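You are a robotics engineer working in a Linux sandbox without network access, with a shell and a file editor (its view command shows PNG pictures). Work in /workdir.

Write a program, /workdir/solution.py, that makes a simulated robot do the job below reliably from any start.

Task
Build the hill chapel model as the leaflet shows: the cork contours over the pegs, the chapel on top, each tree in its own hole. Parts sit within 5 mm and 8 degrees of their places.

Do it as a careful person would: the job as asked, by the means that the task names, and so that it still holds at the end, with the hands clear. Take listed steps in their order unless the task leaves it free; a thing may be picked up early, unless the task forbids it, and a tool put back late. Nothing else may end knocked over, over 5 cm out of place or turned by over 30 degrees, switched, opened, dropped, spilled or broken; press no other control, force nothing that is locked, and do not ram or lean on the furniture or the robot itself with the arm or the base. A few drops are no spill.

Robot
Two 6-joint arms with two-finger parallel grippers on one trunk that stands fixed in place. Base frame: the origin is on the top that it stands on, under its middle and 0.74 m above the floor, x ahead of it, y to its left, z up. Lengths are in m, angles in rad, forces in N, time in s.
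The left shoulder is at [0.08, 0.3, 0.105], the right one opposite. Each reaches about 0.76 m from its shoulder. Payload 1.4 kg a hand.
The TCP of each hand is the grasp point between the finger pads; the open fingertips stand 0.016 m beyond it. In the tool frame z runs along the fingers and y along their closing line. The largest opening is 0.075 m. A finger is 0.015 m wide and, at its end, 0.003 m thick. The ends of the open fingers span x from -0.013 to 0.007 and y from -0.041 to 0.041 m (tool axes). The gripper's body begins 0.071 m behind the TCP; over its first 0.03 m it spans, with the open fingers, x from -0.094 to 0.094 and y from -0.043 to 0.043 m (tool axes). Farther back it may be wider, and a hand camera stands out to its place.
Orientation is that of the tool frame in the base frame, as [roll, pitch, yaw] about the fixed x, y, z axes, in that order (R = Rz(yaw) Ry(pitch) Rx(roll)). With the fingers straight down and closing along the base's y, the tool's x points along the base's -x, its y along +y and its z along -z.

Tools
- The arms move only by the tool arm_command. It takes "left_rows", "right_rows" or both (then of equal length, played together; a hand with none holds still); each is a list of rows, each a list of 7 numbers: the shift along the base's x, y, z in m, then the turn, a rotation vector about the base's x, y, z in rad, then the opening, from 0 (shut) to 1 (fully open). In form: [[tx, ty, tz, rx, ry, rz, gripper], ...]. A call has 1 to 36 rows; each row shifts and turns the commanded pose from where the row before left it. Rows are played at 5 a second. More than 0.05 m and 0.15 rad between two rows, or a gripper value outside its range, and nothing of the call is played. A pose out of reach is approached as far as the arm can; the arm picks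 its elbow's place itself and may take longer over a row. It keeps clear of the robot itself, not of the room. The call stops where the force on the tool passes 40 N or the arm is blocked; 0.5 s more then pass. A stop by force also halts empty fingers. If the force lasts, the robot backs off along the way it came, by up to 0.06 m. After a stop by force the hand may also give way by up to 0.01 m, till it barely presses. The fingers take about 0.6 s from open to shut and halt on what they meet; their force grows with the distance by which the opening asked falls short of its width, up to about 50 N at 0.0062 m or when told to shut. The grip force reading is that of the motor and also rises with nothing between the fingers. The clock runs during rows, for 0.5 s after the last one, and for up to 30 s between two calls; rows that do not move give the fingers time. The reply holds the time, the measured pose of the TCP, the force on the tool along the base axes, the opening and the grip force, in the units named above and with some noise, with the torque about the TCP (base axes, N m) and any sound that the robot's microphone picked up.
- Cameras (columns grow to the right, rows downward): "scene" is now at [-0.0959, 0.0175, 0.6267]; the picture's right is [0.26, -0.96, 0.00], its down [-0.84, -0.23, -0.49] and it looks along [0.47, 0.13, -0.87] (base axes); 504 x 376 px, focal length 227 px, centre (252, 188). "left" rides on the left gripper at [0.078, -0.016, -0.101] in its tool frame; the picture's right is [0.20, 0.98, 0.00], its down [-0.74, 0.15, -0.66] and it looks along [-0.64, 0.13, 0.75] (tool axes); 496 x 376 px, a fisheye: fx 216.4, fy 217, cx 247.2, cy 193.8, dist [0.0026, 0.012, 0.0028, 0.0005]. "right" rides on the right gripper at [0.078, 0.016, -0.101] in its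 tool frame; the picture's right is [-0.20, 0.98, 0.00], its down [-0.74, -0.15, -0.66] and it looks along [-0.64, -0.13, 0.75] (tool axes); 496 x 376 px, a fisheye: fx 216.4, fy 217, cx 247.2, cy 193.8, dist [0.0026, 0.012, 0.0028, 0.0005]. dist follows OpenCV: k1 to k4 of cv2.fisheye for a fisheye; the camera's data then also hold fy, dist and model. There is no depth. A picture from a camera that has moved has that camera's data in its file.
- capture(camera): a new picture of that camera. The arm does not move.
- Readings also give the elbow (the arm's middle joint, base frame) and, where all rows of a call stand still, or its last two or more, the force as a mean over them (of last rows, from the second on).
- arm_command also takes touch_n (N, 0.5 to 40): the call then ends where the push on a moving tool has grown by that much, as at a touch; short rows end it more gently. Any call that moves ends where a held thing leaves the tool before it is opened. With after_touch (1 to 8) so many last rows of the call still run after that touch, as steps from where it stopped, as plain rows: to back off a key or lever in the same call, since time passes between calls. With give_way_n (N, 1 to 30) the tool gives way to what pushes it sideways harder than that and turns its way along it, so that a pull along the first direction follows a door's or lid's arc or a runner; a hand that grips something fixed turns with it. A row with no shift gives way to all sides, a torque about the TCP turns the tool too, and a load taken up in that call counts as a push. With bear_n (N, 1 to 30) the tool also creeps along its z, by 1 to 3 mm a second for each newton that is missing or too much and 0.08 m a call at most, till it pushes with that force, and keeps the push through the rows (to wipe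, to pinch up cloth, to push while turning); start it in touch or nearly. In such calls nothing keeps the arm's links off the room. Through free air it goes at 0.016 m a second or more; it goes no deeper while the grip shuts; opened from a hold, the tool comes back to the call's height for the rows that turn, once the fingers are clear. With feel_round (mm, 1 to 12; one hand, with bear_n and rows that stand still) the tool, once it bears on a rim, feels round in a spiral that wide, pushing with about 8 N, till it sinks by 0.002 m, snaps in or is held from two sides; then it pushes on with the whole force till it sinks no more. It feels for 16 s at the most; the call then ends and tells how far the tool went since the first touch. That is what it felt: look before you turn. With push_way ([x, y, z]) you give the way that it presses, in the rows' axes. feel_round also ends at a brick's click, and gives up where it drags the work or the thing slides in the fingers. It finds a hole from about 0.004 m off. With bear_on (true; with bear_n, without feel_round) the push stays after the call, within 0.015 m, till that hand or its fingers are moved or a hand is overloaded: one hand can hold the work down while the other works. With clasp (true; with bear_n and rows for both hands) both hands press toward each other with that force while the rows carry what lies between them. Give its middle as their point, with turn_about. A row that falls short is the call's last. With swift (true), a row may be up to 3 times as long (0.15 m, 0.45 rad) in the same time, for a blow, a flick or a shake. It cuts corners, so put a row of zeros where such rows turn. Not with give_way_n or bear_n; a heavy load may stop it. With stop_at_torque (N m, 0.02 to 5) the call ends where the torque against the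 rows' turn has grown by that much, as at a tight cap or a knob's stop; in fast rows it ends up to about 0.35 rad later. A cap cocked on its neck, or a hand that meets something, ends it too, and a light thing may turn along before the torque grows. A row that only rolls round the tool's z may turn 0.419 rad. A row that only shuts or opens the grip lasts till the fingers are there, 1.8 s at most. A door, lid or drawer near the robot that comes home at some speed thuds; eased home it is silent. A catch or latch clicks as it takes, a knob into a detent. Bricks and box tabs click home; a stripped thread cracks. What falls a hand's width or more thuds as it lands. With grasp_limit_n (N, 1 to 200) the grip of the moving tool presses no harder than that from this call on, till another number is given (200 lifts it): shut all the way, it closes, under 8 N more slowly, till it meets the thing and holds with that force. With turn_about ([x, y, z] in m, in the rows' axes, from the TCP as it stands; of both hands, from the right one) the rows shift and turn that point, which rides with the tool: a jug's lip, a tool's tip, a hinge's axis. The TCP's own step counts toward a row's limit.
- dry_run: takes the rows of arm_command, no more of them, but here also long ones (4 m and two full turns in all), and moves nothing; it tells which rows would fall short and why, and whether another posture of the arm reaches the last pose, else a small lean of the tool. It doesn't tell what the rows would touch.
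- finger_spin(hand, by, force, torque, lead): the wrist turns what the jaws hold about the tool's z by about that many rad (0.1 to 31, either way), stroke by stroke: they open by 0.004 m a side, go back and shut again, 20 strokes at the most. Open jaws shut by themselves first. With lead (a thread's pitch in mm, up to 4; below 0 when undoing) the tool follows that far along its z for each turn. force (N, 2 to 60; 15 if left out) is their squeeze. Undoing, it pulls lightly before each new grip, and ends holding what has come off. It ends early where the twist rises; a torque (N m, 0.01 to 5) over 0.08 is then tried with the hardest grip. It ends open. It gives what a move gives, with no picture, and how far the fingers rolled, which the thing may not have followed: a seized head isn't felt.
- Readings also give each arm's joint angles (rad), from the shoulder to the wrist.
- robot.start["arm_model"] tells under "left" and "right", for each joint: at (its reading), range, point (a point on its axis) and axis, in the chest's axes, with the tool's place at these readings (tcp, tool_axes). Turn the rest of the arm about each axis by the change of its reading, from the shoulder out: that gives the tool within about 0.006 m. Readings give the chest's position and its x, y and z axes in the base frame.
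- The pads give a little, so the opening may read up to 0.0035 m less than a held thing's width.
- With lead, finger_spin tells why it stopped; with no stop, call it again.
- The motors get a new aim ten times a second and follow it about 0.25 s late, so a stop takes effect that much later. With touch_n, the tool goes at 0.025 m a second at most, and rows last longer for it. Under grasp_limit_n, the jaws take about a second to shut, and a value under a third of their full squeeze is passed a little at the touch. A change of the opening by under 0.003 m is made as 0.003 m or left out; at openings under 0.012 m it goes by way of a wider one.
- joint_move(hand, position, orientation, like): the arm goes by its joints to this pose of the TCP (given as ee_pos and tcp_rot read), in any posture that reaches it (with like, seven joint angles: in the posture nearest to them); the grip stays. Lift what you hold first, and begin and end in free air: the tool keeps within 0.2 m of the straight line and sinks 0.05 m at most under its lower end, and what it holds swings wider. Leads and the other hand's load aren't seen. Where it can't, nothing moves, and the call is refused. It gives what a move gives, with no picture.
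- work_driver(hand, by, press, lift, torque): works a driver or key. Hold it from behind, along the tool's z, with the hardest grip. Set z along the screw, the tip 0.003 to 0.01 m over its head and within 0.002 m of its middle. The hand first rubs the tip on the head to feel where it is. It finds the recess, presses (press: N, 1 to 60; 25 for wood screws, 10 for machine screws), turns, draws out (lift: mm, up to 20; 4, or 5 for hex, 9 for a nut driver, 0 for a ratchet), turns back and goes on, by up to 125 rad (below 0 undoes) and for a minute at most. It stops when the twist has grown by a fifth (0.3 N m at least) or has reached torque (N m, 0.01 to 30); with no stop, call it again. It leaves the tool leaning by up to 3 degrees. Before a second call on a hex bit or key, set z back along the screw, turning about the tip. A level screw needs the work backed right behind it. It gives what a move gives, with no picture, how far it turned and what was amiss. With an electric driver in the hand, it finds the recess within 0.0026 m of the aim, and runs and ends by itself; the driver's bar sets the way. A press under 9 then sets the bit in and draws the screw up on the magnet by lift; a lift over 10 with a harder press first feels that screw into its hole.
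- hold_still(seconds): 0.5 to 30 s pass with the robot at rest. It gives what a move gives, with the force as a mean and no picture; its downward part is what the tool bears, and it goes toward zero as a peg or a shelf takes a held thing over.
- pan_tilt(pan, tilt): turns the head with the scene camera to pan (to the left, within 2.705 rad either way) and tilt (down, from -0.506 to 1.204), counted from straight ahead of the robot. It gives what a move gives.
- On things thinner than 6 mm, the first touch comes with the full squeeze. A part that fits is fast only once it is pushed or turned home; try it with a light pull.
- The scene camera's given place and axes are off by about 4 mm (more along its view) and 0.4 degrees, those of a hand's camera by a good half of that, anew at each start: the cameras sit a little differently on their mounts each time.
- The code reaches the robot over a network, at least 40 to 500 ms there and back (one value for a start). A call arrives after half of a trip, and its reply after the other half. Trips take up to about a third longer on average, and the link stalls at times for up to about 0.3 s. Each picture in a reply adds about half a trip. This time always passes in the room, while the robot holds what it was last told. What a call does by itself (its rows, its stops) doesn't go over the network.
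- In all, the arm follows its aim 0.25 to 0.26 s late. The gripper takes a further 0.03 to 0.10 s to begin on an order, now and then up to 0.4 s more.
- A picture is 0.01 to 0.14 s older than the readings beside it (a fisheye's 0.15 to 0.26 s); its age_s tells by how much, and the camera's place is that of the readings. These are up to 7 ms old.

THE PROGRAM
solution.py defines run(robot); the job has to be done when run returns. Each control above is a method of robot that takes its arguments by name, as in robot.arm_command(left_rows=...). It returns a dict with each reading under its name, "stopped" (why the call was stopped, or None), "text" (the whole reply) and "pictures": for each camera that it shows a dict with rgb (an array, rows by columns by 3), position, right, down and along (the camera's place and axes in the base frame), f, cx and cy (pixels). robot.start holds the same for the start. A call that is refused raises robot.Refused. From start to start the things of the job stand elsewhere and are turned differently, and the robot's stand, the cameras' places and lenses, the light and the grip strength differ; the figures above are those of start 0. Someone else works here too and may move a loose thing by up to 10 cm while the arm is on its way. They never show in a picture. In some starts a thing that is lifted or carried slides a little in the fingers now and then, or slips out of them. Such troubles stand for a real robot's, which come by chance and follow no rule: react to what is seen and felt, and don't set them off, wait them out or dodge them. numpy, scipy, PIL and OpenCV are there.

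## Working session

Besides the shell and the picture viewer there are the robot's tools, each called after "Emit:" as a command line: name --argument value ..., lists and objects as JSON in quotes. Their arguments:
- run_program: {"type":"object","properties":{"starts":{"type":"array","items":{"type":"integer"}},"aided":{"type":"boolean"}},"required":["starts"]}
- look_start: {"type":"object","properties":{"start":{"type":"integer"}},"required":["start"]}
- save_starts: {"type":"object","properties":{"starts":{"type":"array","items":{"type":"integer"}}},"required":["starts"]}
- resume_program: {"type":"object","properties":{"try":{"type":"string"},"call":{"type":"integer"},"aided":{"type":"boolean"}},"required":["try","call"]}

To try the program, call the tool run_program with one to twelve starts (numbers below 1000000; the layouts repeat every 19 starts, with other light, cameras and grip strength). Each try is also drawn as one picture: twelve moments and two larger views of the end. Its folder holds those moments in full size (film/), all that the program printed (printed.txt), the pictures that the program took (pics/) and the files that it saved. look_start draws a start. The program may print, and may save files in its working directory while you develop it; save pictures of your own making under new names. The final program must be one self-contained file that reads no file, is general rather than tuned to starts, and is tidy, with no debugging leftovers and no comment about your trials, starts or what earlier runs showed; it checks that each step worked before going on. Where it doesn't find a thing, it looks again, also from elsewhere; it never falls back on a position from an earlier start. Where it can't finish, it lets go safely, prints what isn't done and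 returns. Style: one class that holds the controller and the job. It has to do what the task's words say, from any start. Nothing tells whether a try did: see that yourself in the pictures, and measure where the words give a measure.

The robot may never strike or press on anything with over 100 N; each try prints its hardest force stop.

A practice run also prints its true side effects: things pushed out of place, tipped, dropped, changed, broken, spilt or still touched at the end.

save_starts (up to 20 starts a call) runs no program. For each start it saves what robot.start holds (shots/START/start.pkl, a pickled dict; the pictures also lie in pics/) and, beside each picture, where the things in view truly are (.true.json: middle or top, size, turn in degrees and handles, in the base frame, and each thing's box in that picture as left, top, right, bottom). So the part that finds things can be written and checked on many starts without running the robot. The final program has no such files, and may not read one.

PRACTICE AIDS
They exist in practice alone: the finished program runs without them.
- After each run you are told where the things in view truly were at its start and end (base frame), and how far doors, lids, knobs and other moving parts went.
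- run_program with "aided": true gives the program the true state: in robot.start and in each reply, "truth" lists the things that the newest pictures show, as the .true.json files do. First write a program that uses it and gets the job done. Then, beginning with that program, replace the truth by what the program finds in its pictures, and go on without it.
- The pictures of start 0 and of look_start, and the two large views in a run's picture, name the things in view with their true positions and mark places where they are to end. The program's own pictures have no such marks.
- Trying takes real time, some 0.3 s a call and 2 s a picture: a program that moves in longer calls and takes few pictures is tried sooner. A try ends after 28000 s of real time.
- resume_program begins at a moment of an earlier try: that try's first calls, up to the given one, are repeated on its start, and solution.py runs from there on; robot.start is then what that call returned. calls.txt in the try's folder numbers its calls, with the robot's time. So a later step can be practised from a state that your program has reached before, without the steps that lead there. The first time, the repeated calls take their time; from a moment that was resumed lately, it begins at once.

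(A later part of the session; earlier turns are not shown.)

```bash
cd /workdir/src; cat e_plan.py
```

```text
    # ----------------------------------------------------------------------------------- planning

    def strain(self, arm, tools, care=1.0):
        """Readings for tool poses, and what it costs the arm to hold them (infinite beyond its reach)."""
        q = self.readings_for(arm, tools)
        slack = leeway(q)
        costs = 0.04 / np.maximum(slack, 0.01) + 0.1 * (q[..., [1, 4, 5]] ** 2).sum(-1) + np.maximum(1.1 - q[..., 2], 0)
        return q, np.where((slack > 0.02 * care) & (tools[..., 2, 2] < -0.3), costs, np.inf)

    def ways(self, arm, kind, grasps, T, mouth, others, putting, care=1.0):
        """What it costs with each grasp to take a part from pose T or to put it there (infinite if
        the arm can't), and how the part is best turned, or let go above T, for that."""
        body, variants, extras = SHAPES[kind], np.eye(4)[None], np.zeros(1)
        if kind in TREES or (kind in FOLDS and putting):
            variants = likenesses(kind)
            extras = 3.0 * (kind not in TREES) * (np.arange(len(variants)) > 0)
        elif putting and mouth > 0.025:
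            drops = np.arange(0, mouth - 0.02, 0.008)
            variants, extras = shift(z=drops), 12 * drops
        variant, number = np.indices((len(variants), len(grasps.T))).reshape(2, -1)
        poses = T @ variants[variant]
        tools, lift = poses @ grasps.T[number], rise(mouth) - variants[variant, 2, 3]
        steps = [tools, backed_off(tools, lift / 2, 0), *[backed_off(tools, lift, RETREAT * share) for share in (0, 0.5, 1)]]
        q, strains = self.strain(arm, np.array(steps), care)
        costs = grasps.cost[number] + extras[variant] + strains.max(0)
        costs += sum(1.5 * np.exp(-(norm(q[0] - fumble, axis=1) / 0.3) ** 2) for fumble in arm.fumbles)
        alive, least = np.flatnonzero(np.isfinite(costs)), np.full(len(costs), 0.008)
        opening = grasps.width[number] + grasps.play[number] * (RELEASE if putting else 2)
        for step in (0, 2, 4, 1, 3):
            if not len(alive):
                break
            load = (body, inverse(grasps.T[number[alive]])) if step > 2 else None
            hand = self.arm_solids(arm, q[step, alive], opening[alive])[:3]
            own = [gap(part.shape, part.T, body, poses[alive], 0.008) for part in hand]
            gaps = np.min([self.clearance(arm, q[step, alive], opening[alive], others, load, 0.008), *own], 0)
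            least[alive] = np.minimum(least[alive], gaps)
            alive = alive[gaps > 0.0025 * care - 0.0017]
        if len(alive) and not putting:
            alive = alive[self.clearance(arm, q[0, alive], grasps.width[number[alive]], others, None, 0.001) > 0]
        sights = (backed_off(tools, lift, 0) @ arm.camera.T)[alive, :3, 3] - T[:3, 3] - 0.015 * Z
        hidden = cast(others, T[:3, 3] + 0.015 * Z, sights / norm(sights, axis=1)[:, None])[0] < norm(sights, axis=1)
        table = np.full(len(costs), np.inf)
        table[alive] = costs[alive] + 0.002 / (least[alive] + 0.002) + 1.5 * hidden * (kind not in OUTLINES)
        table = table.reshape(len(variants), -1)
        return table.min(0), variants[table.argmin(0)]

    def options(self, kind, T, mouth, others, putting):
        """The costs of the ways to take or put a part, by arm and grasp."""
        return np.array([self.ways(arm, kind, GRASPS[kind], T, mouth, others, putting)[0] for arm in self.arms])

    def goal_of(self, seat):
        return self.where(self.board) @ seat.T

    def seat_of(self, thing):
        return next(seat for stage in self.stages for seat in stage if seat.kind == thing.kind and not seat.part)

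    def due_before(self, seat):
        """The parts that will be added to the model before a seat's turn comes."""
        earlier = takewhile(lambda stage: seat not in stage, self.stages)
        return [Record(shape=SHAPES[other.kind], T=self.goal_of(other)) for stage in earlier for other in stage if not other.part]

    def loose_parts(self):
        return [thing for thing in self.sure_things() if thing.kind in GRASPS and thing.parent is None]

    def depth_of(self, thing):
        """How far a part has to be lifted to be clear of pegs and out of holes."""
        if thing.parent is self.rack:
            return 0.016
        heights = apply(self.where(thing), thing.shape.corners)[:, 2]
        if thing.kind in OUTLINES:
            return max(PEG_TOP - heights.min(), 0) if heights.max() > 1.6 * LAYER else 0
        offsets = [(self.relative(thing, self.board)[:3, 3] - seat.T[:3, 3], seat.mouth)
                   for stage in self.stages for seat in stage if seat.kind == thing.kind]
        return max([0] + [mouth - offset[2] for offset, mouth in offsets if norm(offset[:2]) < 0.004])

    def takes(self, thing):
        return self.options(thing.kind, self.where(thing), self.depth_of(thing), self.obstacles(thing), False)

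    def choose(self, seats):
        """Which of a step's open seats to fill next, and with which part, so that the others stay easy."""
        kinds = {seat.kind for seat in seats}
        parts = [thing for thing in self.things.values() if thing.kind in kinds and not self.is_mounted(thing)]
        pairings = [order for order in permutations(parts, len(seats)) if all(a.kind == b.kind for a, b in zip(order, seats))]
        if len(seats) == 1 or any(part.T is None for part in parts):
            return pairings[0][0], seats[0]
        takes, costs, standing = {part.name: self.takes(part) for part in parts}, {}, self.obstacles(*parts)
        for seat in seats:
            filled = [Record(shape=SHAPES[other.kind], T=self.goal_of(other)) for other in seats if other is not seat]
            now, last = [self.options(seat.kind, self.goal_of(seat), seat.mouth, standing + more, True) for more in ([], filled)]
            for part in parts:
                if part.kind == seat.kind:
                    take, relay = takes[part.name], 4 if part.kind not in TREES else 30
                    first, later = [min((take + put).min(), take.min() + put.min() + relay, 40) for put in (now, last)]
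                    costs[part.name, seat.name] = (first, min(later, first + 10))
        return min(((sum(costs[part.name, seat.name][seat is not seats[first]] for part, seat in zip(order, seats)),
                     order[first], seats[first]) for order in pairings for first in range(len(seats))),
                   key=lambda choice: choice[0])[1:]

    def room_at(self, thing, poses, others):
        """How far a part at these poses would be from other things."""
        room = np.full(len(poses), 0.03)
        for other in others + self.robot_solids(parked=True):
            free = np.flatnonzero(room > 0)
            room[free] = np.minimum(room[free], gap(thing.shape, poses[free], other.shape, other.T, 0.03))
        return room

    def resting_places(self, thing, others):
        """Poses for a part on the bare table, and how much room each leaves. A toppled part may stay lying."""
        rests = rests_of(thing.kind)
        rests = rests[thing.kind in TREES:1 if self.is_upright(thing) and thing.kind not in TREES else None]
        turns = spin(Z, np.arctan2(*self.where(self.board)[1::-1, 0]) + np.radians(np.arange(0, 360, 30)))
        poses = (shift(*GRID[::6, ::6][self.bare[::6, ::6]].T)[:, None, None] @ turns[:, None] @ rests).reshape(-1, 4, 4)
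        poses = poses[grown(self.bare, -0.02)[cells_at(apply(poses, thing.shape.corners[::3]))].all(1)]
        room = self.room_at(thing, poses, others)
        return poses[room > 0.012], room[room > 0.012]

    def is_upright(self, thing):
        return thing.parent is self.rack or self.where(thing)[2, 2] > 0.8

    def ease(self, poses, grasps, costs, count):
        """A quick guess of the least cost of a part's poses, given costs by arm and grasp."""
        found = np.full(len(poses), np.inf)
        for arm, row in zip(self.arms, costs):
            some = cheapest(row, count)
            strains = self.strain(arm, poses[:, None] @ grasps.T[some], 4)[1]
            found = np.minimum(found, (strains + row[some]).min(1, initial=np.inf))
        return found

    def relay(self, thing, seat, grasps, takes, others, waiting=()):
        """Where to set a part down, away from the things that wait for it, so that it can be taken anew
        and put on its seat: the cost of it all, that pose, and the cost by arm and grasp of getting it there."""
        later = others + self.due_before(seat)
        puts = self.options(thing.kind, self.goal_of(seat), seat.mouth, later, True)
        poses, room = self.resting_places(thing, later)
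        count = 24 if self.is_upright(thing) else 120
        guesses = self.ease(poses, grasps, takes, count) + self.ease(poses, GRASPS[thing.kind], puts, count) + 0.02 / room
        guesses += 2 * norm(poses[:, :3, 3] - self.where(thing)[:3, 3], axis=1)
        for other in waiting:
            guesses[norm(poses[:, :3, 3] - self.where(other)[:3, 3], axis=1) < 0.27] = np.inf
        best = (np.inf, None, takes + np.inf)
        for attempt in range(30):
            if not np.isfinite(guesses).any() or (attempt > 3 and best[1] is not None):
                break
            T = poses[guesses.argmin()]
            guesses[(norm(poses[:, :3, 3] - T[:3, 3], axis=1) < 0.04) & (poses[:, :3, 0] @ T[:3, 0] > 0.8)] = np.inf
            there = takes + [self.ways(arm, thing.kind, grasps, T, 0, others, True)[0] for arm in self.arms]
            onward = puts + self.options(thing.kind, T, 0, later, False) if np.isfinite(there).any() else there
            if there.min() + onward.min() < best[0]:
                best = (there.min() + onward.min(), T, there)
        return best

    def plan_carry(self, thing, seat, others, waiting):
        """A move that takes a part to its seat, or to a spot on the table on its way; or None."""
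        takes, grasps = self.options(thing.kind, self.where(thing), self.depth_of(thing), others, False), GRASPS[thing.kind]
        puts = self.options(thing.kind, self.goal_of(seat), seat.mouth, others, True)
        costs, spot = takes + puts + (np.inf if waiting else 0), None
        if costs.min() > takes.min() + puts.min() + (2.5 if thing.kind not in TREES else 30):
            cost, T, there = self.relay(thing, seat, grasps, takes, others, waiting)
            if cost < costs.min() + 1:
                costs, spot = there, T
        if np.isinf(costs.min()):
            return None
        number, grasp = np.unravel_index(costs.argmin(), costs.shape)
        return Record(thing=thing, seat=seat, arm=self.arms[number], grasp=pick_out(grasps, [grasp]), spot=spot,
                      hardship=takes[number, grasp], tow=None)

    def tow_line(self, arm, thing, starts, step, others):
        """The cost and the first and last hook of the best clear way to drag a contour by a step."""
        T = self.where(thing)
        ends = self.ways(arm, thing.kind, HOOKS, shift(*step) @ T, 0, others, False)[0]
        turns = 3 - np.einsum("aij,bij->ab", HOOKS.T[:, :3, :3], HOOKS.T[:, :3, :3])
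        costs = starts[:, None] + ends + np.where(turns < 0.25, 3 * turns, np.inf)
        for first, last in zip(*np.unravel_index(cheapest(costs, 12), costs.shape)):
            line = between(T @ HOOKS.T[first], shift(*step) @ T @ HOOKS.T[last])
            q, strains = self.strain(arm, np.array([nudged(T @ HOOKS.T[first], share * line) for share in np.linspace(0, 1, 8)]))
            if np.isfinite(strains).all() and self.clearance(arm, q, 0, others, None, 0.002).min() > 0:
                return costs[first, last], first, last
        return np.inf, None, None

    def plan_tow(self, thing, seat, others):
        """A move that drags a contour by its window to where it is easy to pinch; or None."""
        if thing.kind not in WINDOWED or self.depth_of(thing):
            return None
        T, grasps = self.where(thing), GRASPS[thing.kind]
        starts = [self.ways(arm, thing.kind, HOOKS, T, 0, others, False)[0] for arm in self.arms]
        steps, poses = towed(thing.shape, T)
        room = np.minimum.accumulate(self.room_at(thing, poses.reshape(-1, 4, 4), others).reshape(poses.shape[:2]), 1)
        safe = (room > min(0.008, self.room_at(thing, T[None], others)[0])) & self.table[cells_at(apply(poses, thing.shape.corners))].all(-1)
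        if np.isinf(starts).all() or not safe.any():
            return None
        steps, poses, extras = steps[safe], poses[safe], 4 * norm(steps[safe], axis=1) + 0.02 / np.maximum(room[safe], 0.001)
        puts = self.options(thing.kind, self.goal_of(seat), seat.mouth, others, True)
        puts = np.minimum(puts, puts.min() + grasps.cost + 4)

        def onward(T):
            return (puts + self.options(thing.kind, T, 0, others, False)).min()

        guesses, best = extras + self.ease(poses, grasps, puts, len(grasps.T)), (np.inf, None)
        for index in cheapest(guesses, 100):
            cost = onward(poses[index]) if guesses[index] + 2 * np.min(starts) < best[0] else np.inf
            if np.isfinite(cost):
                cost = extras[index] + np.mean([min(onward(poses[index] @ spin(Z, turn)), cost + 3) for turn in (-0.15, 0.15)])
            for arm, row in zip(self.arms, starts):
                if cost + 2 * row.min() < best[0]:
                    more, first, last = self.tow_line(arm, thing, row, steps[index], others)
                    if cost + more < best[0]:
                        tow = Record(tool=inverse(T) @ shift(*steps[index]) @ T @ HOOKS.T[last], end=inverse(T) @ poses[index])
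                        best = (cost + more, Record(thing=thing, arm=arm, grasp=pick_out(HOOKS, [first]), tow=tow))
        return best[1]

    def plan(self, thing, seat, waiting=()):
        """The next move that gets a part toward its seat, or out of the way of the things that wait
        for it; if other parts hinder that, the move of one of them. None if there is no such move."""
        here = self.where(thing)[:3, 3]
        near = sorted((other for other in self.loose_parts() if other is not thing and other not in waiting),
                      key=lambda other: norm(self.where(other)[:3, 3] - here))
        for hindering in (some for count in range(4) for some in combinations(near[:3], count)):
            others = self.obstacles(thing, *hindering)
            move = self.plan_carry(thing, seat, others, waiting)
            if move is None or move.hardship > 4:
                move = self.plan_tow(thing, seat, others) or move
            if move and hindering:
                move = self.plan(hindering[0], self.seat_of(hindering[0]), [*waiting, thing]) if len(waiting) < 2 else None
            if move:
                return move
        return None

    def foresee(self):
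        """A move that gets a chapel part out from where the hill would shut it in; or None."""
        fixed = self.obstacles(*self.loose_parts())
        for part in self.loose_parts():
            if part.kind in ("nave", "tower", "spire"):
                hill = self.due_before(self.seat_of(part))
                if hill and np.isinf(self.options(part.kind, self.where(part), 0, fixed + hill, False)).all():
                    return self.plan(part, self.seat_of(part), [self.board])
        return None
```

```bash
cd /workdir/src; cat f_job.py
```

```text
    # ----------------------------------------------------------------------------------- handling

    def approach(self, arm, thing, grasp):
        """Bring the open hand over a part, following it if it has been moved. Gives the tool's pose
        in the part's frame, or None."""
        for _ in range(3):
            depth = self.depth_of(thing)
            cost, turn = self.ways(arm, thing.kind, grasp, self.where(thing), depth, self.obstacles(thing), False, 0.3)
            tool = self.where(thing) @ turn[0] @ grasp.T[0]
            hover = self.readings_for(arm, backed_off(tool, rise(depth), RETREAT))
            if np.isinf(cost[0]) or not self.travel(arm, hover, grasp.width[0] + 2 * grasp.play[0]):
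                return None
            self.look(arm.camera, thing)
            if thing not in self.sure_things():
                return None
            if (abs(between(tool, self.where(thing) @ turn[0] @ grasp.T[0])) < 3 * BOUNDS).all():
                return turn[0] @ grasp.T[0]
        return None

    def reach_in(self, arm, thing, hold, lift):
        """Lower the fingers to the pose hold in a part's frame; true if they get there."""
        pads, weights = 0.01 * Z, np.array([1, 1, 1, 0.05, 0.05, 0.03])
        before = self.where(thing) @ hold
        if not self.glide(arm, [backed_off(before, lift, 0)]):
            return False
        self.look(arm.camera, thing)
        tool = self.where(thing) @ hold
        return (thing in self.sure_things() and (abs(between(before, tool)) < 2 * BOUNDS).all()
                and self.settle(arm, backed_off(tool, lift, 0), pads, weights * (1, 1, 0.4, 1, 1, 1), 0.002, 2) < 0.004
                and self.glide(arm, [tool]) and self.settle(arm, tool, pads, weights, 0.0015, 2) < 0.004)

    def pinch(self, arm, thing, hold, width):
        """Shut the fingers on a part; true if they stop at its width."""
        if not (self.drive(arm, [], grip=0) and -0.006 < arm.opening - width < 0.004):
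            self.loosen(thing, JOLT * thing.freedom)
            return False
        # The pads centre the part and turn it square to themselves.
        drift = between(np.eye(4), self.relative(thing, arm) @ hold) * (1, 0, 1, 0.5, 1, 0.5)
        self.put_node(thing, arm, nudged(np.eye(4), drift) @ inverse(hold), 1.5 * SLIDE)
        arm.held, arm.width = thing, arm.opening
        return True

    def drag(self, arm, thing, tow):
        """Pull a contour along by the fingertips in its window, then leave it to be looked for."""
        T, start = self.where(thing), self.where(arm)
        end, down = T @ tow.tool, shift(z=-0.006)
        self.glide(arm, [down @ start, down @ end], 0.008, free=False)
        back = (start - end)[:3, 3]
        self.glide(arm, [pose(position=0.005 * back / norm(back)) @ self.where(arm)], free=False)
        self.put_node(thing, None, T @ tow.end, JOLT * FLAT)
        thing.sure = False

    def perform(self, move):
        """Make a planned move; the arm ends clear of the part, with an empty hand."""
        arm, thing, grasp = move.arm, move.thing, move.grasp
        hold, lift = self.approach(arm, thing, grasp), rise(self.depth_of(thing))
        if hold is None:
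            return
        posture, there = self.readings_for(arm, self.where(thing) @ hold), self.reach_in(arm, thing, hold, lift)
        if there and move.tow:
            self.drag(arm, thing, move.tow)
            self.withdraw(arm, lift + 0.006)
        elif there and self.pinch(arm, thing, hold, grasp.width[0]):
            self.withdraw(arm, lift)
            if self.holds(arm) and not self.put(arm, grasp, move.seat, move.spot) and self.holds(arm):
                self.set_aside(arm, grasp, move.seat)
        else:
            arm.fumbles.append(posture)
            self.withdraw(arm, lift, grasp.width[0] + 2 * grasp.play[0])
            self.look(arm.camera, thing)

    def holds(self, arm):
        """Whether the hand still holds its part; one that has slipped out counts as lost."""
        if arm.held and arm.opening < arm.width - 0.007:
            self.lose(arm)
        return bool(arm.held)

    def lose(self, arm):
        thing, arm.held = arm.held, None
        self.put_node(thing, None, self.where(thing), JOLT)
        thing.sure = False

    def withdraw(self, arm, lift, opening=None):
        """Lift the hand and draw it back; with an opening, the fingers go there first."""
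        if opening is not None:
            self.drive(arm, [], grip=opening)
        tool = self.where(arm)
        self.glide(arm, [backed_off(tool, lift, 0), backed_off(tool, lift, RETREAT)], free=False)

    def watch(self, arm, slide=1.0):
        """Look at a held part, which may have slid; true if it is still held and seen."""
        if not self.holds(arm):
            return False
        thing = arm.held
        self.loosen(thing, slide * SLIDE)
        pic = self.look(arm.camera, thing)
        if not thing.sure and self.search(thing, [pic]):
            self.look(arm.camera, thing)
        seen, thing.sure = thing.sure, True
        return seen

    def carry(self, arm, grasp, goal, mouth):
        """Bring the held part over the pose that the function goal gives. Gives how it is to be
        turned and lifted against that pose, or None."""
        thing = arm.held
        for _ in range(4):
            hold = Record(**{**vars(grasp), "T": self.relative(arm, thing)[None]})
            cost, variant = self.ways(arm, thing.kind, hold, goal(), mouth, self.obstacles(), True, 0)
            turn = pose(variant[0, :3, :3])
            tool = goal() @ turn @ hold.T[0]
            if np.isinf(cost[0]):
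                return None
            arrived = self.travel(arm, self.readings_for(arm, backed_off(tool, rise(mouth), RETREAT)))
            if not (self.watch(arm, 2) or (arm.held and not mouth)):
                return None
            if not self.board.sure and not self.find(self.board):
                return None
            if arrived and (abs(between(tool, goal() @ turn @ self.relative(arm, thing))) < 2 * BOUNDS).all():
                return turn, variant[0, 2, 3]
        return None

    def lower(self, arm, goal, mouth, drop):
        """Line the held part up over the pose that goal gives and bring it down; true once it is on."""
        thing = arm.held

        def steer(height, z_weight, tolerance, tries, **options):
            weights = np.array([1, 1, z_weight, 0.03, 0.03, 0.03 * (thing.kind not in TREES) + 0.003])
            return self.settle(arm, tool(height), self.relative(thing, arm)[:3, 3], weights, tolerance, tries, **options)

        def tool(height):
            return shift(z=height) @ goal() @ self.relative(arm, thing)

        def sink(height, forces):
            self.glide(arm, [tool(height - 0.003)], 0.008, free=False)
            for force in forces:
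                if between(tool(height), self.where(arm))[2] > 0.0025:
                    self.shove(arm, tool(height), self.relative(thing, arm)[:3, 3], force)

        for _ in range(4):
            self.glide(arm, [tool(mouth + 0.007)])
            seen = self.watch(arm)
            if arm.held and not mouth:
                steer(0.003, 1, 0.0015, 2)
                steer(0, 1, 0.001, 1, free=False)
                return self.holds(arm)
            if not seen:
                return False
            steer(mouth + 0.003, 0.5, 0.001, 2)
            if not self.watch(arm, 0.3):
                return False
            steer(mouth + 0.0025, 0.4, 0.0007, 4)
            steer(mouth - 0.004, 0.4, 0, 1, free=False)
            sink(max(mouth - 0.012, 0), (4, 8))
            self.loosen(self.board, FLAT * BOUNDS / 4)
            self.loosen(arm, 2 * DRIFT)
            if not self.watch(arm):
                return False
            offset = misfit(thing.kind, self.where(thing), goal())
            if mouth - offset[2] > max(0.004, 1.5 * norm(offset[:2])) and norm(offset[3:5]) < 0.15:
                if offset[2] > drop + 0.004:
                    sink(drop, (5, 10, 15))
                self.loosen(self.board, FLAT * BOUNDS / 3)
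                return True
            self.glide(arm, [backed_off(self.where(arm), mouth + 0.007 - offset[2], 0)], free=False)
        return False

    def put(self, arm, grasp, seat, spot):
        """Put the held part on its seat, or on the table if a spot is given; true once it is let go."""
        thing, mouth = arm.held, seat.mouth if spot is None else 0

        def goal():
            return self.goal_of(seat) if spot is None else spot

        how = self.carry(arm, grasp, goal, mouth)
        if how is None:
            return False
        if not self.lower(arm, lambda: goal() @ how[0], mouth, how[1]):
            arm.fumbles.append(arm.q)
            self.withdraw(arm, max(rise(mouth) - misfit(thing.kind, self.where(thing), goal())[2], 0))
            return False
        offset = misfit(thing.kind, self.where(thing), goal())
        if spot is None:
            self.put_node(thing, self.board, seat.T @ how[0] @ shift(z=np.clip(offset[2], 0, mouth)), BOUNDS / 3)
        else:
            self.put_node(thing, None, shift(*offset[:2]) @ spot @ how[0], BOUNDS / 2 * (FLAT if spot[2, 2] > 0.9 else 1))
        arm.held = None
        self.withdraw(arm, rise(mouth) - max(offset[2], 0), grasp.width[0] + RELEASE * grasp.play[0])
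        if spot is None:
            self.inspect(arm, thing, seat)
        return True

    def inspect(self, arm, thing, seat):
        """See how far down a part has come on its peg or in its hole."""
        data = self.robot.capture(camera=arm.name)["pictures"][arm.name]
        turned, trials = pose(thing.T[:3, :3], seat.T[:3, 3]), []
        sigmas = np.array([0.0006, 0.0006, 0.002, 0.025, 0.025, 0.015])
        self.note_motion(arm, given_pose(data) @ inverse(arm.camera.T))
        for height in np.arange(0, thing.T[2, 3] - seat.T[2, 3] + 0.005, 0.005):
            self.put_node(thing, self.board, turned @ shift(z=height), sigmas)
            share = self.fit(data, arm.camera, self.sure_things(), self.spread).pic.share[thing.name]
            trials.append((share if height else max(share, 0.3), -height))
        self.put_node(thing, self.board, turned @ shift(z=-max(trials)[1]), sigmas)
        self.absorb(data, arm.camera, thing)

    def press(self, thing, seat):
        """Push a contour that hangs on the pegs down, with a finger on either side of them."""
        goal, others = self.goal_of(seat), self.obstacles(thing)
        costs = np.array([self.ways(arm, thing.kind, PRESSES, goal, 0.02, others, False, 0.5)[0] for arm in self.arms])
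        number, way = np.unravel_index(costs.argmin(), costs.shape)
        arm, tool, lift = self.arms[number], goal @ PRESSES.T[way], rise(seat.mouth)
        if np.isfinite(costs.min()) and self.travel(arm, self.readings_for(arm, backed_off(tool, lift, 0.02)), PRESSES.width[way]):
            self.look(arm.camera)
            if thing in self.sure_things():
                tool = self.goal_of(seat) @ PRESSES.T[way]
                self.glide(arm, [backed_off(tool, lift, 0)])
                self.glide(arm, [backed_off(tool, -0.002, 0)], 0.008, free=False)
                self.shove(arm, tool, 0.016 * Z, 12)
                self.glide(arm, [backed_off(tool, lift, 0), backed_off(tool, lift, 0.02)], free=False)
                self.loosen(self.board, FLAT * BOUNDS / 3)
                self.inspect(arm, thing, seat)

    def set_aside(self, arm, grasp, seat):
        """Get rid of a held part that can't go on its seat as it is held."""
        thing = arm.held
        hold = Record(**{**vars(grasp), "T": self.relative(arm, thing)[None]})
        takes = np.array([[0 if other is arm else np.inf] for other in self.arms])
        spot = self.relay(thing, seat, hold, takes, self.obstacles())[1]
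        if spot is None or not self.put(arm, grasp, seat, spot):
            self.let_go(arm)

    def let_go(self, arm):
        """Lower what a hand holds till it or the hand is about to touch something, and leave it there."""
        if self.holds(arm):
            tools = shift(z=-np.arange(0, 0.4, 0.003)) @ self.where(arm)
            gaps = self.clearance(arm, self.readings_for(arm, tools), arm.opening, self.obstacles(), self.load_of(arm))
            self.glide(arm, [tools[np.argmax(gaps < 0.002)]], free=False)
            self.lose(arm)
            self.withdraw(arm, 0.02, arm.width + 0.012)

    # ------------------------------------------------------------------------------------ the job

    def nearest_arm(self, point):
        return min(self.arms, key=lambda arm: norm(self.where(arm.parent)[:3, 3] - point))

    def middle_of(self, thing):
        return apply(self.where(thing), thing.shape.middle[None])[0]

    def find(self, thing):
        """Look for a thing from where the cameras are, then from the hands, outward from where it was."""
        thing.sought += 1
        pics = [self.look(self.scene)] + [self.look(arm.camera) for arm in self.arms if not self.is_parked(arm)]
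        if self.search(thing, pics) or thing.kind == "leaflet":
            return thing.sure
        last = thing if thing.T is not None else self.board
        centre = self.middle_of(last)[:2] if last.T is not None else GRID[self.table].mean(0)
        targets = GRID[::10, ::10][self.table[::10, ::10]]
        for number in range(14):
            if not len(targets):
                break
            target = targets[norm(targets - centre, axis=1).argmin()]
            targets = targets[norm(targets - target, axis=1) > 0.1 * (number > 0) - 0.01]
            holding = [arm for arm in self.arms if arm.held]
            pic = self.view((holding or [self.nearest_arm(np.r_[target, 0])])[0], np.r_[target, 0.02], (0.7, -0.7, 0)[number % 3])
            pics += [pic] if pic else []
            if pic and self.search(thing, pics[-3:]):
                return True
        return False

    def locate(self, *needed):
        """Look for whatever has left its place; true if the needed things are all found."""
        for thing in self.things.values():
            if not thing.sure and (thing in needed or thing.sought < 3):
                self.find(thing)
        return all(thing in self.sure_things() for thing in needed)

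    def survey(self):
        """Find the table and the large things from the head, then the small ones from a hand."""
        def scene(data):
            pic = picture(data)
            pic.blockers = self.robot_solids()
            prepare_search(pic, pic.blockers)
            return pic

        pics = [scene(self.robot.start["pictures"]["scene"])]
        for arm in self.arms:
            self.drive(arm, [arm.parked], 0.04)
        data = self.robot.capture(camera="scene")["pictures"]["scene"]
        pics.append(scene(data))
        self.table, self.bare = table_cells(pics)
        for name, x in RACK_ROW.items():
            self.put_node(self.things[name], self.rack, shift(x, 0, 0.004), [0.0005, 0.0005, 0.0005, 0.02, 0.02, 0])
        for name in ("baseboard", "leaflet", *OUTLINES, "rack"):
            self.search(self.things[name], pics)
        pics = [self.absorb(data, self.scene)]
        for thing, turn in ((self.board, 0), (self.rack, 0.7), (self.rack, -0.7)):
            if thing.sure or self.find(thing):
                pics.append(self.view(self.nearest_arm(self.where(self.board)[:3, 3]), self.middle_of(thing), turn))
        for thing in self.things.values():
            if thing.sure or self.search(thing, [pic for pic in pics if pic]) or self.find(thing):
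                footprint = grown(hull_of(np.c_[cells_at(apply(self.where(thing), thing.shape.corners))]), 0.012)
                self.table = hull_of(np.argwhere(self.table | footprint & (thing.kind != "leaflet")))
                self.bare |= footprint & (thing.kind in GRASPS)

    def sits(self, thing, seat):
        """Whether a part is seen on its seat; if so, it counts as part of the model from now on."""
        T = self.relative(thing, self.board)
        if (abs(misfit(thing.kind, T, seat.T)) < BOUNDS * np.repeat([1, 1 + (thing.kind in TREES)], 3)).all():
            square = max(seat.T @ likenesses(thing.kind), key=lambda turned: turned[:3, 0] @ T[:3, 0])
            self.put_node(thing, self.board, *((T, BOUNDS / 4) if thing.kind in TREES else (square, SNUG)))
            seat.part = thing
        return seat.part is thing

    def mount(self, thing, seat):
        """Get a part onto its seat; true once it is seen to sit there."""
        for arm in self.arms:
            arm.fumbles = []
        for attempt in range(16):
            if not self.locate(self.board, thing, thing.parent or thing):
                return False
            if self.sits(thing, seat):
                return True
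            offset = misfit(thing.kind, self.where(thing), self.goal_of(seat))
            if thing.kind in OUTLINES and (abs(offset * FLAT) < 2 * BOUNDS).all() and offset[2] < seat.mouth and attempt % 3:
                self.press(thing, seat)
            elif move := self.foresee() or self.plan(thing, seat):
                self.perform(move)
            else:
                self.view(self.nearest_arm(self.middle_of(thing)), self.middle_of(thing), (0, 0.7, -0.7)[attempt % 3])
        return False

    def open_seats(self):
        """The empty seats of the first step that has any."""
        return next(filter(None, ([seat for seat in stage if not seat.part] for stage in self.stages)), [])

    def review(self):
        """Look the finished model over; the seat of a part that isn't seen there is open again."""
        middle = self.middle_of(self.board)
        pics = [pic for turn in (0.8, -0.8) if (pic := self.view(self.nearest_arm(middle), middle, turn))]
        for seat in [seat for stage in self.stages for seat in stage if seat.kind not in OUTLINES]:
            found, expected = [sum(counts.get(seat.part.name, 0) for counts in both) for both in
                               ([pic.found for pic in pics], [pic.expected for pic in pics])]
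            if found < 0.3 * expected - 4:
                seat.part.sure, seat.part = False, None

    def build(self):
        """Do the whole job, and tell what is left if it can't be finished."""
        try:
            self.survey()
            for _ in range(3):
                while self.open_seats() and self.mount(*self.choose(self.open_seats())):
                    pass
                if self.open_seats():
                    break
                self.review()
                if not self.open_seats():
                    break
        except self.robot.Refused as refusal:
            print("A call was refused:", refusal)
        for arm in self.arms:
            self.let_go(arm)
            self.park(arm)
        missing = [seat.name for stage in self.stages for seat in stage if not seat.part]
        print("Not done: " + ", ".join(missing) if missing else "The model is built.")
```

```bash
cd /workdir/src; cat dbg.py x2.py mk.sh ev.py tools.py; ls; ls /workdir/runs | tail -15
```

```text
import pickle, time, traceback, os
np.set_printoptions(precision=1, suppress=True, linewidth=200)
LOG = open("log.txt", "w", buffering=1)


def short(n): return n.replace('model ', '').replace(' cork contour', '').replace('chapel ', '').replace('hill ', '')
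def md(s): return ' '.join('%.1f' % v for v in np.r_[s[:3] * 1e3, np.degrees(s[3:])])


class Recorder:
    def __init__(s, robot):
        s.robot, s.start, s.Refused, s.log, s.n = robot, robot.start, robot.Refused, [("start", {}, s.strip(robot.start))], 0
        s.last = robot.start; s.wall = {}; s.t0 = time.time(); s.c0 = time.process_time(); s.depth = 0; s.time = robot.start.get('time', 0)

    def say(s, *a): print('%3d %5.0f' % (s.n, s.time) + '  ' * s.depth, *a, file=LOG)

    def strip(s, r):
        r = dict(r)
        r["pictures"] = {k: {a: b for a, b in p.items() if a != "rgb"} for k, p in (r.get("pictures") or {}).items()}
        return r

    def __getattr__(s, name):
        def call(**kw):
            t0 = time.time(); r = getattr(s.robot, name)(**kw); s.wall[name] = s.wall.get(name, 0) + time.time() - t0
            s.n += 1; s.time = r.get('time', s.time)
            s.log.append((name, kw, s.strip(r)))
            s.last = r
            if r.get("stopped"): s.say("STOPPED", r["stopped"])
            for l in r.get('text', '').split('\n'):
                if 'heard' in l or 'out of reach' in l: s.say('SOUND', l)
            return r
        return call

    def save(s):
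        print('wall', round(time.time() - s.t0), 'sim', round(s.time), 'cpu', round(time.process_time() - s.c0), 'calls', s.n)
        pickle.dump(s.log, open("log.pkl", "wb"))


def traced(name):
    def method(s, *a, **k):
        R = s.robot
        R.say(name, *[x.name for x in a if hasattr(x, 'name')]); R.depth += 1
        try: r = getattr(ChapelBuilder, name)(s, *a, **k)
        finally: R.depth -= 1
        if r is None or r is False: R.say(name, '->', r)
        return r
    return method


class Traced(ChapelBuilder):
    for _n in 'approach reach_in pinch drag put carry press set_aside let_go survey review'.split(): locals()[_n] = traced(_n)
    focus = None

    def mount(s, thing, seat):
        s.focus = thing, seat; s.dump()
        r = traced('mount')(s, thing, seat)
        return r

    def dump(s):
        pickle.dump({k: v for k, v in vars(s).items() if k not in ('robot', 'latest')}, open('state%03d.pkl' % s.robot.n, 'wb'))

    def lower(s, *a):
        s.dump()
        return traced('lower')(s, *a)

    def plan(s, thing, seat, waiting=()):
        t0 = time.process_time(); r = super().plan(thing, seat, waiting)
        if not r: s.robot.say('NO PLAN', thing.name, '%.0fs' % (time.process_time() - t0)); s.dump()
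        return r

    def perform(s, r):
        T = r.grasp.T[0]
        if r.tow: s.robot.say('plan', r.thing.name, r.arm.name, 'TOW', md(between(s.where(r.thing), s.where(r.thing) @ r.tow.end)))
        else: s.robot.say('plan', r.thing.name, r.arm.name, 'at', T[:3, 3] * 1e3, 'z', T[:3, 2], 'hard %.1f' % r.hardship, 'spot', None if r.spot is None else r.spot[:2, 3] * 1e3)
        focus, s.focus = s.focus, (r.thing, s.focus[1])
        super().perform(r)
        s.focus = focus

    def find(s, thing):
        s.dump()
        return traced('find')(s, thing)

    def search(s, thing, pics):
        t0 = time.process_time(); r = super().search(thing, pics)
        s.robot.say('search', thing.name, r and md(between(np.eye(4), s.where(thing))), r and getattr(thing.parent, 'name', ''), r and thing.freedom * 1, '%.0fs' % (time.process_time() - t0))
        return r

    def settle(s, arm, T, point, weights, *a, **k):
        e = lambda: md(between(T @ shift(*point), s.where(arm) @ shift(*point)))
        before, n = e(), s.robot.n
        r = super().settle(arm, T, point, weights, *a, **k)
        s.robot.say('settle', before, '=>', e(), 'n', s.robot.n - n, 'F', np.array(s.robot.last.get(arm.name + '_contact_force', 0)).round())
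        return r

    def glide(s, arm, poses, *a, **k):
        r = super().glide(arm, poses, *a, **k)
        s.robot.say('glide', md(between(poses[-1], s.where(arm))), 'F', np.array(s.robot.last[arm.name + '_contact_force']).round(), 'open %.1f' % (arm.opening * 1e3))
        return r

    def shove(s, arm, T, point, force):
        super().shove(arm, T, point, force)
        s.robot.say('shove', force, md(between(T, s.where(arm))), 'F', np.array(s.robot.log[-2][2].get(arm.name + '_contact_force', 0)).round())

    def travel(s, arm, goal, *a, **k):
        r = super().travel(arm, goal, *a, **k)
        s.robot.say('travel', arm.name, r, goal * 57.3, 'err', (arm.q - goal) * 1e3)
        return r

    def absorb(s, data, camera, wanted=None):
        sure = s.sure_things(); thing = s.focus and s.focus[0]
        rel = lambda: inverse(s.where(camera.parent)) @ s.where(thing)
        before = rel() if thing and thing.T is not None else None; B = s.relative(s.board, camera.parent) if s.board.sure else None
        pic = super().absorb(data, camera, wanted)
        out = ['look %.2f' % (sum(pic.found.values()) / max(1, sum(pic.expected.values())))]
        out += ['%s %d/%d' % (n, pic.found[n], pic.expected[n]) for n in pic.found if (thing and n == thing.name) or (pic.expected[n] > 15 and pic.share[n] < .6)]
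        out += ['LOST ' + t.name for t in sure if not t.sure]
        if before is not None:
            out += ['| upd', md(between(before, rel()))]
            if thing.parent is not None and thing.parent is not s.rack and s.board.sure:
                off = misfit(thing.kind, s.where(thing), s.goal_of(s.focus[1]))
                if norm(off[:2]) < .01: out += ['| off', md(off)]
        s.robot.say(*out)
        im = cv2.resize((255 * (pic.rgb / 255.) ** .75).astype(np.uint8)[:, :, ::-1], None, fx=2, fy=2, interpolation=cv2.INTER_CUBIC)
        for u, x, n in zip((pic.edges.pixel + .5) * 2 - .5, pic.errors, pic.edges.noise):
            cv2.circle(im, tuple(np.round(u * 16).astype(int).tolist()), 16, (255, 0, 0) if np.isnan(x) else (0, 255, 0) if abs(x) < 2 * n else (0, 0, 255), -1, cv2.LINE_AA, 4)
        cv2.imwrite('fit%03d.jpg' % s.robot.n, im)
        return pic


def run(robot):
    R = Recorder(robot)
    try:
        Traced(R).build()
    except Exception:
        traceback.print_exc(file=LOG); print(traceback.format_exc()[-400:])
    finally:
        R.save()
#!/bin/bash
cd /workdir/src; cat [a-f]_*.py dbg.py $1 > /workdir/solution.py; python3 -m py_compile /workdir/solution.py
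import sys,re,glob
# events in the logs of a run
for f in sorted(glob.glob(f'/workdir/runs/{sys.argv[1]}*/log.txt'),key=lambda f:int(re.findall(r'start(\d+)',f)[0])):
    out=[];part=''
    for l in open(f):
        w=l.split()
        if len(w)<3 or not w[0].isdigit(): out.append(l.strip()[:100]);continue
        n,k=w[0],w[2]
        if k=='mount' and w[3]!='->': part=' '.join(w[3:5]) if w[4].isdigit() else w[3];continue
        e=None
        if k=='STOPPED': e='SLIP' if 'left the tool' in l else 'STOP '+l.split('):')[-1].strip()[:40]
        elif k=='SOUND': e=l.split('SOUND')[1].strip()[:50]
        elif 'LOST' in l: e=' '.join(re.findall(r'LOST \w+(?: \d)?(?= )',l+' '))
        elif k=='NO': e='NOPLAN'
        elif len(w)>3 and w[3]=='->' and k in('approach','reach_in','pinch','carry','lower','find','travel'): e=k+'!'
        elif k=='travel' and w[4]=='False': e='travel!'
        elif k in('press','set_aside','drag','let_go','find') and w[3]!='->': e=k
        elif k=='plan' and 'None' not in l and 'TOW' not in l: e='relay '+w[3]
        elif k=='look' and 'upd' in l:
            u=[float(x) for x in l.split('upd')[1].split()[:6]]
            if max(map(abs,u[:3]))>9 or max(map(abs,u[3:]))>9: e='upd(%s)'%' '.join('%.0f'%x for x in u)
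        if e:
            if part: out.append('['+part+']');part=''
            out.append(n+':'+e)
    print(f.split('/')[-2],' '.join(out)[:int(sys.argv[2]) if sys.argv[2:] else 900])
import sys,pickle,json,glob,time,os
sys.path.insert(0,'/workdir/dev')
from mont import mont
PARTS=sorted(glob.glob('/workdir/src/[a-f]_*.py'))
def source(): return ''.join(open(p).read() for p in PARTS)
open('/tmp/job_src.py','w').write(source())
exec(compile(source(),'/tmp/job_src.py','exec'))
np.set_printoptions(precision=4,suppress=True,linewidth=170)
def gam(a,g=.75): return (255*(a/255.)**g).astype(np.uint8)[:,:,::-1].copy()
def short(n): return n.replace('model ','').replace(' cork contour','').replace('chapel ','').replace('hill ','')
def truth_of(i):
    t={}
    for f in sorted(glob.glob(f'/workdir/shots/{i}/**/*.true.json',recursive=True)):
        j=json.load(open(f));j=j['things'] if isinstance(j,dict) else j
        for x in j: t[(x['name'],tuple(x['centre']))]=x
    return list(t.values())
def true_poses(th):
    out={};trees=[]
    for t in th:
        n=short(t['name'])
        if n not in SHAPES: continue
        T=spin(Z,np.radians(t['yaw']));m=SHAPES[n].middle*[1,1,0] if n!='leaflet' else np.zeros(3)
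        T[:3,3]=np.r_[t['centre'][:2],t['foot_top_z'][0]]-T[:3,:3]@m
        if n in('spruce','birch'): trees.append((t['centre'][0],n,T))
        else: out[n]=T
    trees.sort(key=lambda a:a[0])
    if len(trees)>=4 and [t[1] for t in trees[:4]]==['spruce','birch','spruce','spruce']:
        d=trees[3][2][:3,3]-trees[0][2][:3,3];R=shift(*trees[2][2][:2,3])@spin(Z,np.arctan2(d[1],d[0]));out['rack']=R
        for n,x in RACK_ROW.items(): out[n]=R@shift(x,0,.004)
    return out
def yaw_of(T): return np.degrees(np.arctan2(T[1,0],T[0,0]))
def err(name,T,U):
    f=360/FOLDS.get(name.split()[0],1);m=SHAPES[name.split()[0]].middle[None]
    return np.r_[(apply(T,m)-apply(U,m))[0]*1e3,(yaw_of(T)-yaw_of(U)+f/2)%f-f/2]
def draw(pic,scale=2):
    im=cv2.resize(gam(pic.rgb),None,fx=scale,fy=scale,interpolation=cv2.INTER_CUBIC)
    for u,x,n in zip((pic.edges.pixel+.5)*scale-.5,pic.errors,pic.edges.noise):
        cv2.circle(im,tuple(np.round(u*16).astype(int)),8*scale//1,(255,0,0) if np.isnan(x) else (0,255,0) if abs(x)<2*n else (0,0,255),-1,cv2.LINE_AA,4)
    return im
def wire(pic,solids,scale=2,im=None,col=(0,255,255)):
    if im is None: im=cv2.resize(gam(pic.rgb),None,fx=scale,fy=scale,interpolation=cv2.INTER_CUBIC)
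    for s in solids:
        for p in s.shape.pieces:
          for q in (p,*p.holes):
            P=along(apply(s.T,q.starts),apply(s.T,q.ends),np.full(len(q.starts),12))[0];u=project(pic,P).reshape(-1,12,2)
            for l in u:
                if in_frame(pic,l).any() and abs(l).max()<2000: cv2.polylines(im,[np.round(((l+.5)*scale-.5)*16).astype(np.int32)],False,col,1,cv2.LINE_AA,4)
    return im
def start_of(i): return pickle.load(open(f'/workdir/shots/{i}/start.pkl','rb'))
def load_log(run):
    d=glob.glob(f'/workdir/runs/{run}*')[0];L=pickle.load(open(d+'/log.pkl','rb'))
    files=sorted([f for f in glob.glob(d+'/pics/*.png') if not os.path.basename(f).startswith('000_')],key=lambda f:int(os.path.basename(f).split('_')[0]))
    for n,(name,kw,r) in enumerate(L):
        for cam,p in r['pictures'].items():
            f=f'{d}/pics/000_{cam}.png' if n==0 else files.pop(0)
            assert f.endswith(cam+'.png'),(f,cam,n)
            p['rgb']=cv2.imread(f)[:,:,::-1].copy()
    return L
def all_truth(L):
    t={}
    for _,_,r in L:
        for x in r.get('truth',[]): t[(x['name'],tuple(x['centre']))]=x
    return list(t.values())
def replay_survey(run,known=None):
    L=load_log(run);b=ChapelBuilder(Record(start=L[0][2]));U=true_poses(all_truth(L));pics=[]
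    for n,T in U.items():
        if known is None or n in known: b.put_node(b.things[n],None,T,FLAT*np.repeat([.002,.02],3))
    for name,kw,r in L[1:]:
        if name=='capture':
            c=kw['camera'];cam=b.scene if c=='scene' else [a for a in b.arms if a.name==c][0].camera
            pics.append(b.absorb(r['pictures'][c],cam))
        else: b.read(r)
    return b,U,pics
def md(s): return ' '.join('%.1f' % v for v in np.r_[s[:3] * 1e3, np.degrees(s[3:])])
def restore(run,n):
    b=ChapelBuilder.__new__(ChapelBuilder);vars(b).update(pickle.load(open(f'/workdir/runs/{run}/state{n:03d}.pkl','rb')));return b
def replay(b,L,a,z,hook=None):
    for n in range(a+1,z+1):
        name,kw,r=L[n]
        if name=='capture':
            c=kw['camera'];cam=b.scene if c=='scene' else [a for a in b.arms if a.name==c][0].camera
            if c!='scene' and cam.parent.held: b.loosen(cam.parent.held,SLIDE)
            pic=b.absorb(r['pictures'][c],cam)
            if hook: hook(n,pic,r)
        else: b.read(r)
a_geom.py
b_see.py
c_parts.py
d_class.py
dbg.py
e_move.py
e_plan.py
ed.py
ev.py
f_job.py
m.py
mk.sh
t1.py
t10.py
t11.py
t12.py
t13.py
t14.py
t15.py
t16.py
t17.py
t18.py
t19.py
t2.py
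t20.py
t21.py
t22.py
t23.py
t24.py
t25.py
t26.py
t3.py
t4.py
t5.py
t6.py
t7.py
t8.py
t9.py
t_fake.py
t_scene.py
tools.py
x1.py
x2.py
x3.py
x4.py
014_start7
014_start8
015_start0
016_start39
016_start41
016_start42
016_start43
016_start45
016_start47
016_start49
016_start51
016_start52
016_start53
016_start55
016_start56
```

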